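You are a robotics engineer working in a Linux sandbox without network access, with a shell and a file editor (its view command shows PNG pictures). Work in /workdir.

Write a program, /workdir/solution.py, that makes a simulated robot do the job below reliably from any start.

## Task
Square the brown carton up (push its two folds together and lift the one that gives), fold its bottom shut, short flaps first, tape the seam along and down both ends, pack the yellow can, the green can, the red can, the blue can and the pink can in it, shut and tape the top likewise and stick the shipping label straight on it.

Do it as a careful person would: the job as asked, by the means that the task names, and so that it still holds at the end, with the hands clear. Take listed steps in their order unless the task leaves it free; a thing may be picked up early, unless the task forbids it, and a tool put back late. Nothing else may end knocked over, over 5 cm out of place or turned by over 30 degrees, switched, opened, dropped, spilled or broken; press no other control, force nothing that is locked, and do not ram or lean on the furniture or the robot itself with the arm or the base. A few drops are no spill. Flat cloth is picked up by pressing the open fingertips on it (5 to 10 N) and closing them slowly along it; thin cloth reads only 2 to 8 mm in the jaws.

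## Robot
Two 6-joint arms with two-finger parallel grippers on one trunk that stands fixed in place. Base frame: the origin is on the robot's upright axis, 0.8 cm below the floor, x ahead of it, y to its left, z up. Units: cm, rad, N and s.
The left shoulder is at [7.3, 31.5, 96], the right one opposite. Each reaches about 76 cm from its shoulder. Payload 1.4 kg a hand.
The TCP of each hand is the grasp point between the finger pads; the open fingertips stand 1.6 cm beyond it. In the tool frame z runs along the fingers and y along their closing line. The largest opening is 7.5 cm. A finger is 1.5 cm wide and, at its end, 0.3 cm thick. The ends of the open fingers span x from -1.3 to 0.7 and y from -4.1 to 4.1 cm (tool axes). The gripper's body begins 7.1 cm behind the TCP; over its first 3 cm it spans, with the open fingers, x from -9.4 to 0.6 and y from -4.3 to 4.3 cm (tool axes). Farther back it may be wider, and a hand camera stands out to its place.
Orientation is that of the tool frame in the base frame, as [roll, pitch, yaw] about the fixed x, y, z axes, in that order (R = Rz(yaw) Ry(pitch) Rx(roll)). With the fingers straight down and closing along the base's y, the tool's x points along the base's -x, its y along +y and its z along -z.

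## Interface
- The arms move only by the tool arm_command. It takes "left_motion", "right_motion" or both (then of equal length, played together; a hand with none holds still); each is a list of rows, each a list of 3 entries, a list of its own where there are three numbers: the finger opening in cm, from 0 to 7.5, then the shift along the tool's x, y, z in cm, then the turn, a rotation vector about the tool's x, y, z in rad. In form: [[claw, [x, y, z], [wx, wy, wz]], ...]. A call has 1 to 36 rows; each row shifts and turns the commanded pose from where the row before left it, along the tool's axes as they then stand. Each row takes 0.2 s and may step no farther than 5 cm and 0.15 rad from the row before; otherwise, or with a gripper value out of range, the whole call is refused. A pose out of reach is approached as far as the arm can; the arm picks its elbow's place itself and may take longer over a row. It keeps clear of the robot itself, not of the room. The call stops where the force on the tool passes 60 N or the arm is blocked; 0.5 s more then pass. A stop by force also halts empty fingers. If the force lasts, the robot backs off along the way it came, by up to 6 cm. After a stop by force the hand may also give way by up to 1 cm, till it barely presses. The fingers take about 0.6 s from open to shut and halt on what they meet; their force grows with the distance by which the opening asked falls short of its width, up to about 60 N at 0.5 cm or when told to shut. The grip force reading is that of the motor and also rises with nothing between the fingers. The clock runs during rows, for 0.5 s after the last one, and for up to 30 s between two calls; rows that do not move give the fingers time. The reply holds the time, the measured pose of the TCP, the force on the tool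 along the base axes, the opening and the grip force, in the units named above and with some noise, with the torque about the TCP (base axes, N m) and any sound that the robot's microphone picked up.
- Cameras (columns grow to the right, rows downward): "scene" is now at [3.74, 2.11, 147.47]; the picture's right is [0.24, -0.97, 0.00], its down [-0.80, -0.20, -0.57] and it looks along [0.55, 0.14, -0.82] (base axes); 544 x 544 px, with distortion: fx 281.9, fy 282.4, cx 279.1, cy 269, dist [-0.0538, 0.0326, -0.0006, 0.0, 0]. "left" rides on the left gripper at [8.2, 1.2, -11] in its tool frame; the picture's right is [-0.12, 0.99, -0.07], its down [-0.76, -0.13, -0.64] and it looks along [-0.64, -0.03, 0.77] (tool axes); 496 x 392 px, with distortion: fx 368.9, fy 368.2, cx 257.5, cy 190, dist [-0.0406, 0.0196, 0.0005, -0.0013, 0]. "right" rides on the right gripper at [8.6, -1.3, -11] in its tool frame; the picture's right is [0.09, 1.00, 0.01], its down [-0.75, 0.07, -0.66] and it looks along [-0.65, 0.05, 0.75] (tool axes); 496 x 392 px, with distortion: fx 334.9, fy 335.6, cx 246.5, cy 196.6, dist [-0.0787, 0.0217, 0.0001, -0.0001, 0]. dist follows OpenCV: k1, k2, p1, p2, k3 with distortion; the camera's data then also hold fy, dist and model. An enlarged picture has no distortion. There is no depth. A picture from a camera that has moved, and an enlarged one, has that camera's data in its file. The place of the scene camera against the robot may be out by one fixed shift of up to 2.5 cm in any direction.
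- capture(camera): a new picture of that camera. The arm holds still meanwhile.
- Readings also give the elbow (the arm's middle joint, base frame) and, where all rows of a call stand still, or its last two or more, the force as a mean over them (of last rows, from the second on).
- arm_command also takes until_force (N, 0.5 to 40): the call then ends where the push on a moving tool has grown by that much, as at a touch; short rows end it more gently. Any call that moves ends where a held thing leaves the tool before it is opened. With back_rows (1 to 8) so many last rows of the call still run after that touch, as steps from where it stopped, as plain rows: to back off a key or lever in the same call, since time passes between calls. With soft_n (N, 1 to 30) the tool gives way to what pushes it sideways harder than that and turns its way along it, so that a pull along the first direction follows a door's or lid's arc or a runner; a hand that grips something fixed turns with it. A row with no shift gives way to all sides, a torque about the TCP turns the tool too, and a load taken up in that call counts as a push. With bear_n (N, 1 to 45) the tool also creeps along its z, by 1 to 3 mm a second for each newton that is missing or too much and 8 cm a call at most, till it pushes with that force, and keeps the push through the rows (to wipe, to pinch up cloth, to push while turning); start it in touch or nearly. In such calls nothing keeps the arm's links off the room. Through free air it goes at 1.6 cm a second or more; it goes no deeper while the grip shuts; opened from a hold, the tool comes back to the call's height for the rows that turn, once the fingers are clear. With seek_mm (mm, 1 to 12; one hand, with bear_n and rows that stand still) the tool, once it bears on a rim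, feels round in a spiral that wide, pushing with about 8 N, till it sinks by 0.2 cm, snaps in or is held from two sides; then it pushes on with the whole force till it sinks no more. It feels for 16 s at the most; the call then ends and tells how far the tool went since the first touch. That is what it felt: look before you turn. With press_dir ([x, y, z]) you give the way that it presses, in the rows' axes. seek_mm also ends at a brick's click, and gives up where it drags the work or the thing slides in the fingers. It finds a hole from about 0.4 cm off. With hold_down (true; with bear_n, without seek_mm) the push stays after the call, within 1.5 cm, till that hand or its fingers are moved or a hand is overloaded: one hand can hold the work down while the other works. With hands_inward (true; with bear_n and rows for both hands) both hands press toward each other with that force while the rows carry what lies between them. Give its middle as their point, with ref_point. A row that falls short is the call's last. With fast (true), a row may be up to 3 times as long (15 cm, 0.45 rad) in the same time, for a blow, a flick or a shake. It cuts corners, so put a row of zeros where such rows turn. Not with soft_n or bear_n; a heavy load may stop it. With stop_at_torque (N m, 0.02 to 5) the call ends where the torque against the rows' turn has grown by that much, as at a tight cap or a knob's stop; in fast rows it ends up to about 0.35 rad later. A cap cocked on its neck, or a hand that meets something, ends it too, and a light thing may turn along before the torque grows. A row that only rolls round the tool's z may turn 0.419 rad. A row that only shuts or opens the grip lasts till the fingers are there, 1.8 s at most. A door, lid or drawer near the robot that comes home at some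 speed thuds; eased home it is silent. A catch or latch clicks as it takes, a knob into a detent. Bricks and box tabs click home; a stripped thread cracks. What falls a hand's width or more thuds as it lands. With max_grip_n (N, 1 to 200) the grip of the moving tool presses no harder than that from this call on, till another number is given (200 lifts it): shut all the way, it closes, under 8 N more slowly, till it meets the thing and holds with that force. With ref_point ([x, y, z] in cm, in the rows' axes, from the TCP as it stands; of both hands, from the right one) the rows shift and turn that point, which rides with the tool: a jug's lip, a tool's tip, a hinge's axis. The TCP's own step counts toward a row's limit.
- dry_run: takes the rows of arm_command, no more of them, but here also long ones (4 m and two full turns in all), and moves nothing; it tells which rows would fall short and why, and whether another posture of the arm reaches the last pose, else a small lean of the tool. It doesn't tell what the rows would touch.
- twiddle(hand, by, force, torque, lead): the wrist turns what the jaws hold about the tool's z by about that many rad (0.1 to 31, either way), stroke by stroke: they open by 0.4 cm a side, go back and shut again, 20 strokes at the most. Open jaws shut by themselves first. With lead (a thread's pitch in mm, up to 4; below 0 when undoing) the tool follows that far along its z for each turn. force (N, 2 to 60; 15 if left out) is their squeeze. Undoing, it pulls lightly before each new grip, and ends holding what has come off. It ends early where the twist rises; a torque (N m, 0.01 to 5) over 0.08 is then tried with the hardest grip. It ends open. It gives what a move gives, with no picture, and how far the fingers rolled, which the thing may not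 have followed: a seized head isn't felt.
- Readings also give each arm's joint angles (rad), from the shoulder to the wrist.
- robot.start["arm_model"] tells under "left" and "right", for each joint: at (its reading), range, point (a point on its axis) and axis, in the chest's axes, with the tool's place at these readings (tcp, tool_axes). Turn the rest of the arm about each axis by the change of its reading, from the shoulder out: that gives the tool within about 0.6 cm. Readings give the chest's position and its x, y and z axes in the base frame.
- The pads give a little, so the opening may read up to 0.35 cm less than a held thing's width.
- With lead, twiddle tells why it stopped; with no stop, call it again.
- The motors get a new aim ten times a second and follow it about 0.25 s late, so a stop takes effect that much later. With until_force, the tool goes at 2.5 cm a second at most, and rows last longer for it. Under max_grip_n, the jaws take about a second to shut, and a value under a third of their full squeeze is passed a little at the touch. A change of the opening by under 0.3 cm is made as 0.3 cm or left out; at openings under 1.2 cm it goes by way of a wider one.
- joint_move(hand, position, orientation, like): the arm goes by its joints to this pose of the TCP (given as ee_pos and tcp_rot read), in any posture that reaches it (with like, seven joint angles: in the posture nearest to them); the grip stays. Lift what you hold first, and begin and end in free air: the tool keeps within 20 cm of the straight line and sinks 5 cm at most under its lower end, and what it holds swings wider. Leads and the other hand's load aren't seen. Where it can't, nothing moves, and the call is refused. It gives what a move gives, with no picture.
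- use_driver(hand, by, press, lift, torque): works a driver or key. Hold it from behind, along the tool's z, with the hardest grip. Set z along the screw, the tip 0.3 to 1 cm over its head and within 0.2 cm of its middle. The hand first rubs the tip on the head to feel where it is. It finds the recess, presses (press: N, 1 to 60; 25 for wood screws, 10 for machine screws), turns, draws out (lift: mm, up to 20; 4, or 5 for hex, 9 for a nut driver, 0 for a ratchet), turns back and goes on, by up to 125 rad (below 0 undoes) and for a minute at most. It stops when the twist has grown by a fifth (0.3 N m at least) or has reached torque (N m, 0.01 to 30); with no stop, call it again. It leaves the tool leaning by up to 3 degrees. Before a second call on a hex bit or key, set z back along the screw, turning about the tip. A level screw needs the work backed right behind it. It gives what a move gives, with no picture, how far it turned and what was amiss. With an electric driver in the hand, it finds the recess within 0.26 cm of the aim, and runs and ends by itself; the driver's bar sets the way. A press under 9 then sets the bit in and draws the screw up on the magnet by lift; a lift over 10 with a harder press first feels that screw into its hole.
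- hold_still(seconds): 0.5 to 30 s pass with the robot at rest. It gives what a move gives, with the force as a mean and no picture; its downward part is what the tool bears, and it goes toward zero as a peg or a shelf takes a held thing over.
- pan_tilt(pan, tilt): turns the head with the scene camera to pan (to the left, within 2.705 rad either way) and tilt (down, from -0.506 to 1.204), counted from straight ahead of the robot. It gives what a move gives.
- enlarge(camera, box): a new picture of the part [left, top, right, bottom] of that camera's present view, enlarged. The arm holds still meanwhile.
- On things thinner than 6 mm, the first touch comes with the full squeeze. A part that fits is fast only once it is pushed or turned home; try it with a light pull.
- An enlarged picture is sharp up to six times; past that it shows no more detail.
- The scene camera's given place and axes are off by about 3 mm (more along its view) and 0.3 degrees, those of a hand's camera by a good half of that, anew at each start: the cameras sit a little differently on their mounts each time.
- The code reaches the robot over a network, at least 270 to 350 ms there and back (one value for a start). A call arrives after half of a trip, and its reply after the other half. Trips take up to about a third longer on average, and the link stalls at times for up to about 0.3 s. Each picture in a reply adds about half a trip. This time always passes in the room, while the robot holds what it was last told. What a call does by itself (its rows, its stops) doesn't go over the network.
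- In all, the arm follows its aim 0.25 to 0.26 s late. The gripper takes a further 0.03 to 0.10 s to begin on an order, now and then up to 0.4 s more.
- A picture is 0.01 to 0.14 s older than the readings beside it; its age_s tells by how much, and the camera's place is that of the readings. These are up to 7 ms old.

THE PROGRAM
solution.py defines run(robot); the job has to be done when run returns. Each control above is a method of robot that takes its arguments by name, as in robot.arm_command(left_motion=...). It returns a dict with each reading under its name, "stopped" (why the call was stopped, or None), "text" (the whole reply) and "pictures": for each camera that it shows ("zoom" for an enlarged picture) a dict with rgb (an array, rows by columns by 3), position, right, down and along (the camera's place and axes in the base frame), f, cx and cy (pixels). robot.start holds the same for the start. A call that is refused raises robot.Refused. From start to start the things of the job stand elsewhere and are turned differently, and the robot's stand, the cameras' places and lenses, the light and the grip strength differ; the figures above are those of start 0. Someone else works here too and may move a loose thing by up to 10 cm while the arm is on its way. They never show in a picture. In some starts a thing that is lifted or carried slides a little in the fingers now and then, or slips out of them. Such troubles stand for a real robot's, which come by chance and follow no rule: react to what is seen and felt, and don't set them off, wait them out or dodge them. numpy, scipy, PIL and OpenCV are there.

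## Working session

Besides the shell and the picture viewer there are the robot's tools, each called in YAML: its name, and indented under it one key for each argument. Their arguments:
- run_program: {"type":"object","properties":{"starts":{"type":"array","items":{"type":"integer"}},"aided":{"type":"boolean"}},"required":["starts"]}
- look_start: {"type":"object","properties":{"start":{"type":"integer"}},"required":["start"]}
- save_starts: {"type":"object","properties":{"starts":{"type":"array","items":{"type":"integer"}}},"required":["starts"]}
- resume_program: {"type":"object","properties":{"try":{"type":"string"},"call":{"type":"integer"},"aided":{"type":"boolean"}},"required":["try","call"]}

Start 0 reads:
t: 0.0
left_ee_pos: [19.74, 52.37, 99.3]
left_tcp_rot: [3.129, -0.007, -3.136]
left_ft_force: [0.2, -0.6, 0.5]
left_wrist_torque: [0.01, -0.03, 0.03]
left_opening: 7.49
left_gripper_force: 0.1
left_joint angles: [-0.883, 0.058, 0.0, 1.717, 1.363, 1.583, -0.878]
left_elbow: [8.19, 32.7, 122.4]
right_ee_pos: [26.99, -3.54, 99.49]
right_tcp_rot: [3.128, -0.003, -3.137]
right_ft_force: [-0.1, 0.6, -0.6]
right_wrist_torque: [0.01, 0.0, 0.01]
right_opening: 7.49
right_gripper_force: 0.1
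right_joint angles: [0.801, 0.367, 0.0, 1.332, 1.436, 1.559, 0.796]
right_elbow: [14.0, -21.8, 120.71]
chest position: [0.01, -0.0, 95.99]
chest axes: [[1.0, 0.0, 0.0], [0.0, 1.0, 0.0], [0.0, 0.0, 1.0]]
head pan, tilt: [0.248, 0.965]
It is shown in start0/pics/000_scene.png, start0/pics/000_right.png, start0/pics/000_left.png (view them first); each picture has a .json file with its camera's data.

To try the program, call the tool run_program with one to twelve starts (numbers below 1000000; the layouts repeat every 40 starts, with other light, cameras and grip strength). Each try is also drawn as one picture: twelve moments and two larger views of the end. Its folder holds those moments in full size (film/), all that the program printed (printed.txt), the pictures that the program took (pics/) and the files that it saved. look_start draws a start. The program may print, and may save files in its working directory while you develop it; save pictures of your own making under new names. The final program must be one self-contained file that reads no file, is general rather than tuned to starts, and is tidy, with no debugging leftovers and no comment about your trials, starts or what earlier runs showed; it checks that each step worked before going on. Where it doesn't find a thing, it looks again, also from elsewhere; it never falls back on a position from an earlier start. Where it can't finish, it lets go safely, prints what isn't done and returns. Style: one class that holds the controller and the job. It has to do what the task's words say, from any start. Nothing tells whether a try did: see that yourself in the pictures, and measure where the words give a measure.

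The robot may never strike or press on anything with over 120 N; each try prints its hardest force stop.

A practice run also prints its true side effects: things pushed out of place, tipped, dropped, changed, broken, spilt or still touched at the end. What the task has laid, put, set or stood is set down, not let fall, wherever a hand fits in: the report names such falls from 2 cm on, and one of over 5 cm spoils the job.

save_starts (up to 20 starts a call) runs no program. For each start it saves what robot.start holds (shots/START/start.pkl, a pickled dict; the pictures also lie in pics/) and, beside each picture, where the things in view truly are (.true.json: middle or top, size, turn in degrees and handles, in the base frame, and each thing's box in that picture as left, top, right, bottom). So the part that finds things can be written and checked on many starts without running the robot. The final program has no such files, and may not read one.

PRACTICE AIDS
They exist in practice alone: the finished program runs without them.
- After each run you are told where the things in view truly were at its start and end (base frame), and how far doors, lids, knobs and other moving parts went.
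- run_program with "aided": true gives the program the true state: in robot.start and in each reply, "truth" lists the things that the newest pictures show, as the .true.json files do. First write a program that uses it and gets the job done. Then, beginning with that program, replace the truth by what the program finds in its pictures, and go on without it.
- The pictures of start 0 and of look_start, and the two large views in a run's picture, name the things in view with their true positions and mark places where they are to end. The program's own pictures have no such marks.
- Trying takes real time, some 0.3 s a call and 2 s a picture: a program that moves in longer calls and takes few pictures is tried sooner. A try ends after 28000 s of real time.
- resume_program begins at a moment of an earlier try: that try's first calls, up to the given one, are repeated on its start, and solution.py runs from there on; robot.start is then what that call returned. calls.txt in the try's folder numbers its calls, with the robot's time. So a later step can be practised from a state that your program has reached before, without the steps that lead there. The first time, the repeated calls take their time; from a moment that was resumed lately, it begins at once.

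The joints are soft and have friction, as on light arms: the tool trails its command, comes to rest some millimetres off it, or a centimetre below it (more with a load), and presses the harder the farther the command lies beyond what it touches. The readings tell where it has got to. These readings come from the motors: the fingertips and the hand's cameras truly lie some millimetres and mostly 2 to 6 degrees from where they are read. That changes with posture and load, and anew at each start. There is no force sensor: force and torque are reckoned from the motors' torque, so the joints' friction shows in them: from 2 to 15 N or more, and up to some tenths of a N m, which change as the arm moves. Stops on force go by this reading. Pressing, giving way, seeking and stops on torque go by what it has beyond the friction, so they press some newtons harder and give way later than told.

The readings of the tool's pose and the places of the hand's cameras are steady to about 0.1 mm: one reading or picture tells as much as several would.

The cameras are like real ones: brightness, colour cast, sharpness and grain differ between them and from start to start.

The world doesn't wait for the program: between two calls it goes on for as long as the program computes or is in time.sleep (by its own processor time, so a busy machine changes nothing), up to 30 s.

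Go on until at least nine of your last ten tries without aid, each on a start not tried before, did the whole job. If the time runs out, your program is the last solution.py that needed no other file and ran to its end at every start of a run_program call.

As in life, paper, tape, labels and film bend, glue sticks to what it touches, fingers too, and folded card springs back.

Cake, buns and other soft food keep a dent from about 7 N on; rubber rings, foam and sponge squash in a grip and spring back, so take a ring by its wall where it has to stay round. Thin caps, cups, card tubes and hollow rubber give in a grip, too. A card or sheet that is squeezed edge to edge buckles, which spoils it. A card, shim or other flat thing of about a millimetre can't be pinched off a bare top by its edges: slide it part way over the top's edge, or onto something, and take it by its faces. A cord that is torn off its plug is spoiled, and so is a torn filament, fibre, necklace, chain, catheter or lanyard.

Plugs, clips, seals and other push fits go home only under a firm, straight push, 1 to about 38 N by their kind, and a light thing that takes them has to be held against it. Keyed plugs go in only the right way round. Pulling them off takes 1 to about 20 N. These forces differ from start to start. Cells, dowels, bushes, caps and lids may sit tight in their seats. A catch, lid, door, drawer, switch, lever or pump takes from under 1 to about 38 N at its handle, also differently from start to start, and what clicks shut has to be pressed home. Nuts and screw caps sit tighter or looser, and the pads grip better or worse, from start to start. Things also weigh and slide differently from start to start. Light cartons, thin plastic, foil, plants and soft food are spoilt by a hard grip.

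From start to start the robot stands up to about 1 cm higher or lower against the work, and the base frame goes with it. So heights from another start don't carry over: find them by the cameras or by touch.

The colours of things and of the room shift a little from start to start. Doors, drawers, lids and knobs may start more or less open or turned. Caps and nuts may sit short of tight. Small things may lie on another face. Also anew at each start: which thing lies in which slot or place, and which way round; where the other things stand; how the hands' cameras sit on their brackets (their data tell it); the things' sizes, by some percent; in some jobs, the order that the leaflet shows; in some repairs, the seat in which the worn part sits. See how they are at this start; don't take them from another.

```bash
cd /workdir; ls -laR . | head -50; nproc; free -g; python3 -c "import cv2, numpy, scipy; print(cv2.__version__, numpy.__version__, scipy.__version__)"; for f in start0/pics/*.json; do echo $f; cat $f; echo; done
```

```text
.:
total 16
drwxr-xr-x  4 agent agent 4096 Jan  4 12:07 .
drwxr-xr-x 22 root  root  4096 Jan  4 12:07 ..
drwxr-xr-x  2 agent agent 4096 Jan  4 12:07 pics
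drwxr-xr-x  3 agent agent 4096 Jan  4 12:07 start0

./pics:
total 8
drwxr-xr-x 2 agent agent 4096 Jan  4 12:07 .
drwxr-xr-x 4 agent agent 4096 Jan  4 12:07 ..

./start0:
total 12
drwxr-xr-x 3 agent agent 4096 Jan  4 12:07 .
drwxr-xr-x 4 agent agent 4096 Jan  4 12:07 ..
drwxr-xr-x 2 agent agent 4096 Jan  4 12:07 pics

./start0/pics:
total 820
drwxr-xr-x 2 agent agent   4096 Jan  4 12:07 .
drwxr-xr-x 3 agent agent   4096 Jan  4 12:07 ..
-rw-r--r-- 1 agent agent    275 Jan  1  1970 000_left.json
-rw-r--r-- 1 agent agent 204672 Jan  1  1970 000_left.png
-rw-r--r-- 1 agent agent    274 Jan  1  1970 000_right.json
-rw-r--r-- 1 agent agent 246145 Jan  1  1970 000_right.png
-rw-r--r-- 1 agent agent    270 Jan  1  1970 000_scene.json
-rw-r--r-- 1 agent agent 361443 Jan  1  1970 000_scene.png
2
               total        used        free      shared  buff/cache   available
Mem:               3           0           3           0           0           3
Swap:              0           0           0
4.12.0 2.3.5 1.16.1
start0/pics/000_left.json
{"position": [11.7, 53.43, 110.41], "right": [0.1151, 0.9904, 0.0763], "down": [0.7637, -0.1374, 0.6308], "along": [0.6353, -0.0144, -0.7721], "f": 368.9, "cx": 257.5, "cy": 190.0, "fy": 368.2, "dist": [-0.0406, 0.0196, 0.0005, -0.0013, 0], "model": "radial", "age_s": 0.051}
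start0/pics/000_right.json
{"position": [18.51, -4.97, 110.44], "right": [-0.092, 0.9957, 0.0033], "down": [0.7532, 0.0674, 0.6544], "along": [0.6514, 0.0627, -0.7561], "f": 334.9, "cx": 246.5, "cy": 196.6, "fy": 335.6, "dist": [-0.0787, 0.0217, 0.0001, -0.0001, 0], "model": "radial", "age_s": 0.026}
start0/pics/000_scene.json
{"position": [3.74, 2.11, 147.47], "right": [0.2448, -0.9696, 0.0], "down": [-0.7975, -0.2013, -0.5687], "along": [0.5514, 0.1392, -0.8225], "f": 281.9, "cx": 279.1, "cy": 269.0, "fy": 282.4, "dist": [-0.0538, 0.0326, -0.0006, 0.0, 0], "model": "radial", "age_s": 0.029}
```

View /workdir/start0/pics/000_scene.png

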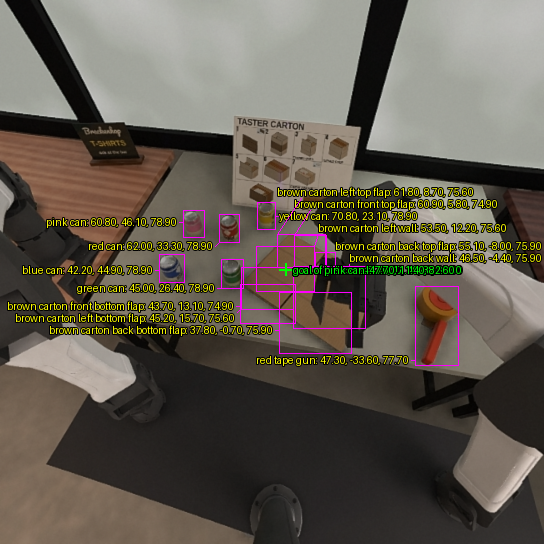

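View /workdir/start0/pics/000_left.png

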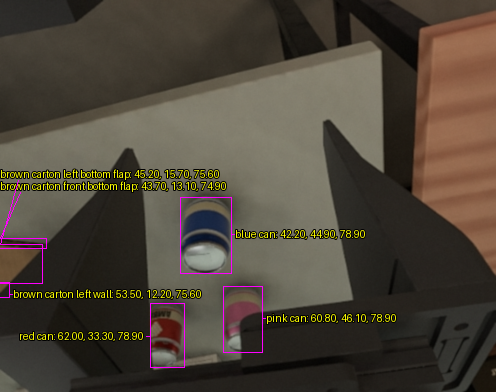

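View /workdir/start0/pics/000_right.png

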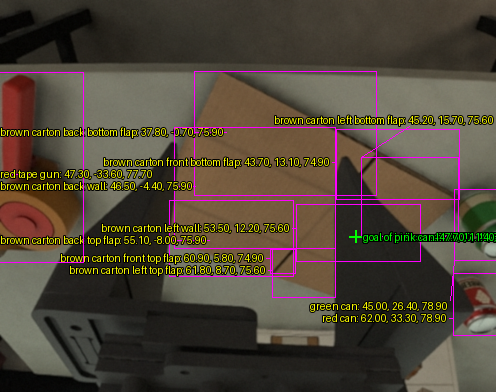

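save_starts:
  starts: [0,1,2,3,4,5,6,7,8,9,10,11,12,13,14,15,16,17,18,19]

```text
shots/0: start.pkl, pics/000_scene.true.json, pics/000_right.true.json, pics/000_left.true.json
shots/1: start.pkl, pics/000_scene.true.json, pics/000_right.true.json, pics/000_left.true.json
shots/2: start.pkl, pics/000_scene.true.json, pics/000_right.true.json, pics/000_left.true.json
shots/3: start.pkl, pics/000_scene.true.json, pics/000_right.true.json, pics/000_left.true.json
shots/4: start.pkl, pics/000_scene.true.json, pics/000_right.true.json, pics/000_left.true.json
shots/5: start.pkl, pics/000_scene.true.json, pics/000_right.true.json, pics/000_left.true.json
shots/6: start.pkl, pics/000_scene.true.json, pics/000_right.true.json, pics/000_left.true.json
shots/7: start.pkl, pics/000_scene.true.json, pics/000_right.true.json, pics/000_left.true.json
shots/8: start.pkl, pics/000_scene.true.json, pics/000_right.true.json, pics/000_left.true.json
shots/9: start.pkl, pics/000_scene.true.json, pics/000_right.true.json, pics/000_left.true.json
shots/10: start.pkl, pics/000_scene.true.json, pics/000_right.true.json, pics/000_left.true.json
shots/11: start.pkl, pics/000_scene.true.json, pics/000_right.true.json, pics/000_left.true.json
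shots/12: start.pkl, pics/000_scene.true.json, pics/000_right.true.json, pics/000_left.true.json
shots/13: start.pkl, pics/000_scene.true.json, pics/000_right.true.json, pics/000_left.true.json
shots/14: start.pkl, pics/000_scene.true.json, pics/000_right.true.json, pics/000_left.true.json
shots/15: start.pkl, pics/000_scene.true.json, pics/000_right.true.json, pics/000_left.true.json
shots/16: start.pkl, pics/000_scene.true.json, pics/000_right.true.json, pics/000_left.true.json
shots/17: start.pkl, pics/000_scene.true.json, pics/000_right.true.json, pics/000_left.true.json
shots/18: start.pkl, pics/000_scene.true.json, pics/000_right.true.json, pics/000_left.true.json
shots/19: start.pkl, pics/000_scene.true.json, pics/000_right.true.json, pics/000_left.true.json
```

```bash
cd /workdir; ls shots/0 shots/0/pics; python3 -c "
import json,pickle
d=json.load(open('shots/0/pics/000_scene.true.json'))
print(type(d))
for x in (d if isinstance(d,list) else d.items()): print(x)
s=pickle.load(open('shots/0/start.pkl','rb'))
for k,v in s.items():
    if k!='pictures': print(k,':',v)
print({k:list(v.keys()) for k,v in s['pictures'].items()})
"
```

```text
shots/0:
pics
start.pkl

shots/0/pics:
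000_left.json
000_left.png
000_left.true.json
000_right.json
000_right.png
000_right.true.json
000_scene.json
000_scene.png
000_scene.true.json
<class 'dict'>
('time_s', 0.0)
('things', [{'name': 'yellow can', 'centre': [70.8, 23.1, 78.9], 'size': [5.7, 5.7, 8.3], 'yaw': -8.0, 'tilt': 0, 'foot_top_z': [74.8, 83.1], 'box': [257, 202, 275, 229]}, {'name': 'brown carton inside', 'top': [47.7, 11.4, 82.6], 'size': [19.8, 13.8], 'yaw': -113.0}, {'name': 'green can', 'centre': [45.0, 26.4, 78.9], 'size': [5.7, 5.7, 8.3], 'yaw': 112.0, 'tilt': 0, 'foot_top_z': [74.8, 83.1], 'box': [221, 259, 243, 288]}, {'name': 'red can', 'centre': [62.0, 33.3, 78.9], 'size': [5.7, 5.7, 8.3], 'yaw': -85.0, 'tilt': 0, 'foot_top_z': [74.8, 83.1], 'box': [219, 214, 239, 242]}, {'name': 'blue can', 'centre': [42.2, 44.9, 78.9], 'size': [5.7, 5.7, 8.3], 'yaw': -5.0, 'tilt': 0, 'foot_top_z': [74.8, 83.1], 'box': [159, 254, 184, 282]}, {'name': 'pink can', 'centre': [60.8, 46.1, 78.9], 'size': [5.7, 5.7, 8.3], 'yaw': 63.0, 'tilt': 0, 'foot_top_z': [74.8, 83.1], 'box': [183, 210, 204, 237]}, {'name': 'brown carton back bottom flap', 'centre': [37.8, -0.7, 75.9], 'handles': [[33.8, -2.7, 75.9]], 'moves': 'turns', 'axis': [-0.39, -0.92, 0.0], 'pivot': [41.4, -2.2, 75.9], 'now': 0.0, 'shut_open': [90.0, 0.0], 'box': [279, 292, 351, 353]}, {'name': 'brown carton back wall', 'centre': [46.5, -4.4, 75.9], 'moves': 'turns', 'axis': [-0.92, 0.39, 0.0], 'pivot': [42.4, -14.0, 75.7], 'now': 178.0, 'shut_open': [90.0, 0.0], 'box': [293, 266, 365, 328]}, {'name': 'brown carton front bottom flap', 'centre': [43.7, 13.1, 74.9], 'handles': [[42.2, 17.4, 74.9]], 'moves': 'turns', 'axis': [0.39, 0.92, 0.0], 'pivot': [47.2, 11.6, 74.9], 'now': 0.0, 'shut_open': [90.0, 0.0], 'box': [240, 284, 295, 323]}, {'name': 'brown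 carton left bottom flap', 'centre': [45.2, 15.7, 75.6], 'handles': [[41.5, 14.7, 75.7]], 'moves': 'turns', 'axis': [-0.39, -0.92, 0.03], 'pivot': [48.7, 14.2, 75.6], 'now': 0.0, 'shut_open': [90.0, 0.0], 'box': [241, 267, 293, 309]}, {'name': 'brown carton back top flap', 'centre': [55.1, -8.0, 75.9], 'handles': [[57.9, -9.2, 75.9]], 'moves': 'turns', 'axis': [0.39, 0.92, 0.0], 'pivot': [51.6, -6.5, 75.9], 'now': 0.0, 'shut_open': [90.0, 0.0], 'box': [315, 252, 335, 269]}, {'name': 'brown carton left wall', 'centre': [53.5, 12.2, 75.6], 'moves': 'turns', 'axis': [-0.92, 0.39, 0.0], 'pivot': [50.6, 5.3, 75.7], 'now': 2.0, 'shut_open': [90.0, 0.0], 'box': [256, 246, 314, 291]}, {'name': 'brown carton front top flap', 'centre': [60.9, 5.8, 74.9], 'handles': [[63.7, 4.6, 74.9]], 'moves': 'turns', 'axis': [-0.39, -0.92, 0.0], 'pivot': [57.4, 7.3, 74.9], 'now': 0.0, 'shut_open': [90.0, 0.0], 'box': [294, 235, 326, 267]}, {'name': 'red tape gun', 'centre': [47.3, -33.6, 77.7], 'size': [30.7, 12.5, 5.8], 'yaw': -20.0, 'tilt': 0, 'foot_top_z': [74.8, 80.6], 'handles': [[37.9, -32.0, 77.7]], 'box': [415, 286, 458, 365]}, {'name': 'brown carton left top flap', 'centre': [61.8, 8.7, 75.6], 'handles': [[64.5, 7.6, 75.6]], 'moves': 'turns', 'axis': [0.39, 0.92, -0.03], 'pivot': [58.2, 10.2, 75.6], 'now': 0.0, 'shut_open': [90.0, 0.0], 'box': [277, 234, 325, 267]}])
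stopped : None
text : t: 0.0
left_ee_pos: [19.74, 52.37, 99.3]
left_tcp_rot: [3.129, -0.007, -3.136]
left_ft_force: [0.2, -0.6, 0.5]
left_wrist_torque: [0.01, -0.03, 0.03]
left_opening: 7.49
left_gripper_force: 0.1
left_joint angles: [-0.883, 0.058, 0.0, 1.717, 1.363, 1.583, -0.878]
left_elbow: [8.19, 32.7, 122.4]
right_ee_pos: [26.99, -3.54, 99.49]
right_tcp_rot: [3.128, -0.003, -3.137]
right_ft_force: [-0.1, 0.6, -0.6]
right_wrist_torque: [0.01, 0.0, 0.01]
right_opening: 7.49
right_gripper_force: 0.1
right_joint angles: [0.801, 0.367, 0.0, 1.332, 1.436, 1.559, 0.796]
right_elbow: [14.0, -21.8, 120.71]
chest position: [0.01, -0.0, 95.99]
chest axes: [[1.0, 0.0, 0.0], [0.0, 1.0, 0.0], [0.0, 0.0, 1.0]]
head pan, tilt: [0.248, 0.965]
t : 0.0
left_ee_pos : [19.74, 52.37, 99.3]
left_tcp_rot : [3.129, -0.007, -3.136]
left_ft_force : [0.2, -0.6, 0.5]
left_wrist_torque : [0.01, -0.03, 0.03]
left_opening : 7.49
left_gripper_force : 0.1
left_joint angles : [-0.883, 0.058, 0.0, 1.717, 1.363, 1.583, -0.878]
left_elbow : [8.19, 32.7, 122.4]
right_ee_pos : [26.99, -3.54, 99.49]
right_tcp_rot : [3.128, -0.003, -3.137]
right_ft_force : [-0.1, 0.6, -0.6]
right_wrist_torque : [0.01, 0.0, 0.01]
right_opening : 7.49
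right_gripper_force : 0.1
right_joint angles : [0.801, 0.367, 0.0, 1.332, 1.436, 1.559, 0.796]
right_elbow : [14.0, -21.8, 120.71]
chest position : [0.01, -0.0, 95.99]
chest axes : [[1.0, 0.0, 0.0], [0.0, 1.0, 0.0], [0.0, 0.0, 1.0]]
head pan, tilt : [0.248, 0.965]
arm_model : {'left': {'at': [-0.88314, 0.05672, 0.0, 1.7174, 1.3624, 1.58354, -0.8786], 'range': [[-2.58309, 3.01942], [-1.53589, 2.05949], [0.0, 0.0], [0.03491, 3.05433], [-1.53589, 1.53589], [0.03491, 3.10669], [-2.05949, 2.05949]], 'point': [[6.0, 30.0, -4.09], [7.27, 31.54, 0.0], [7.27, 31.54, 0.0], [8.22, 32.7, 26.36], [24.22, 52.18, 27.29], [26.75, 55.26, 19.91], [24.22, 52.25, 16.36]], 'axis': [[0.0, 0.0, -1.0], [-0.7728, 0.6347, 0.0], [0.0, 0.0, 0.0], [-0.7728, 0.6347, 0.0], [-0.7728, 0.6347, 0.0], [0.6347, 0.7728, 0.0051], [0.0066, -0.012, 0.9999]], 'slides': [False, False, False, False, False, False, False], 'tcp': [19.73, 52.39, 3.29], 'tool_axes': [[-1.0, -0.0048, 0.0065], [-0.0047, 0.9999, 0.012], [-0.0066, 0.012, -0.9999]]}, 'right': {'at': [0.80111, 0.36582, 0.0, 1.33186, 1.43658, 1.5584, 0.79622], 'range': [[-2.58309, 3.01942], [-1.53589, 2.05949], [0.0, 0.0], [0.03491, 3.05433], [-1.53589, 1.53589], [0.03491, 3.10669], [-2.05949, 2.05949]], 'point': [[6.0, -30.0, -4.09], [7.39, -28.56, 0.0], [7.39, -28.56, 0.0], [13.96, -21.78, 24.65], [31.4, -3.78, 27.5], [34.19, -0.91, 20.13], [31.43, -3.7, 16.57]], 'axis': [[0.0, 0.0, 1.0], [-0.7181, 0.6959, 0.0], [0.0, 0.0, 0.0], [-0.7181, 0.6959, 0.0], [-0.7181, 0.6959, 0.0], [-0.6959, -0.7181, -0.0071], [-0.0039, 0.0137, -0.9999]], 'slides': [False, False, False, False, False, False, False], 'tcp': [26.98, -3.54, 3.49], 'tool_axes': [[-1.0, -0.005, 0.0038], [-0.0049, 0.9999, 0.0137], [-0.0039, 0.0137, -0.9999]]}}
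{'scene': ['position', 'right', 'down', 'along', 'f', 'cx', 'cy', 'fy', 'dist', 'model', 'age_s', 'rgb'], 'right': ['position', 'right', 'down', 'along', 'f', 'cx', 'cy', 'fy', 'dist', 'model', 'age_s', 'rgb'], 'left': ['position', 'right', 'down', 'along', 'f', 'cx', 'cy', 'fy', 'dist', 'model', 'age_s', 'rgb']}
```

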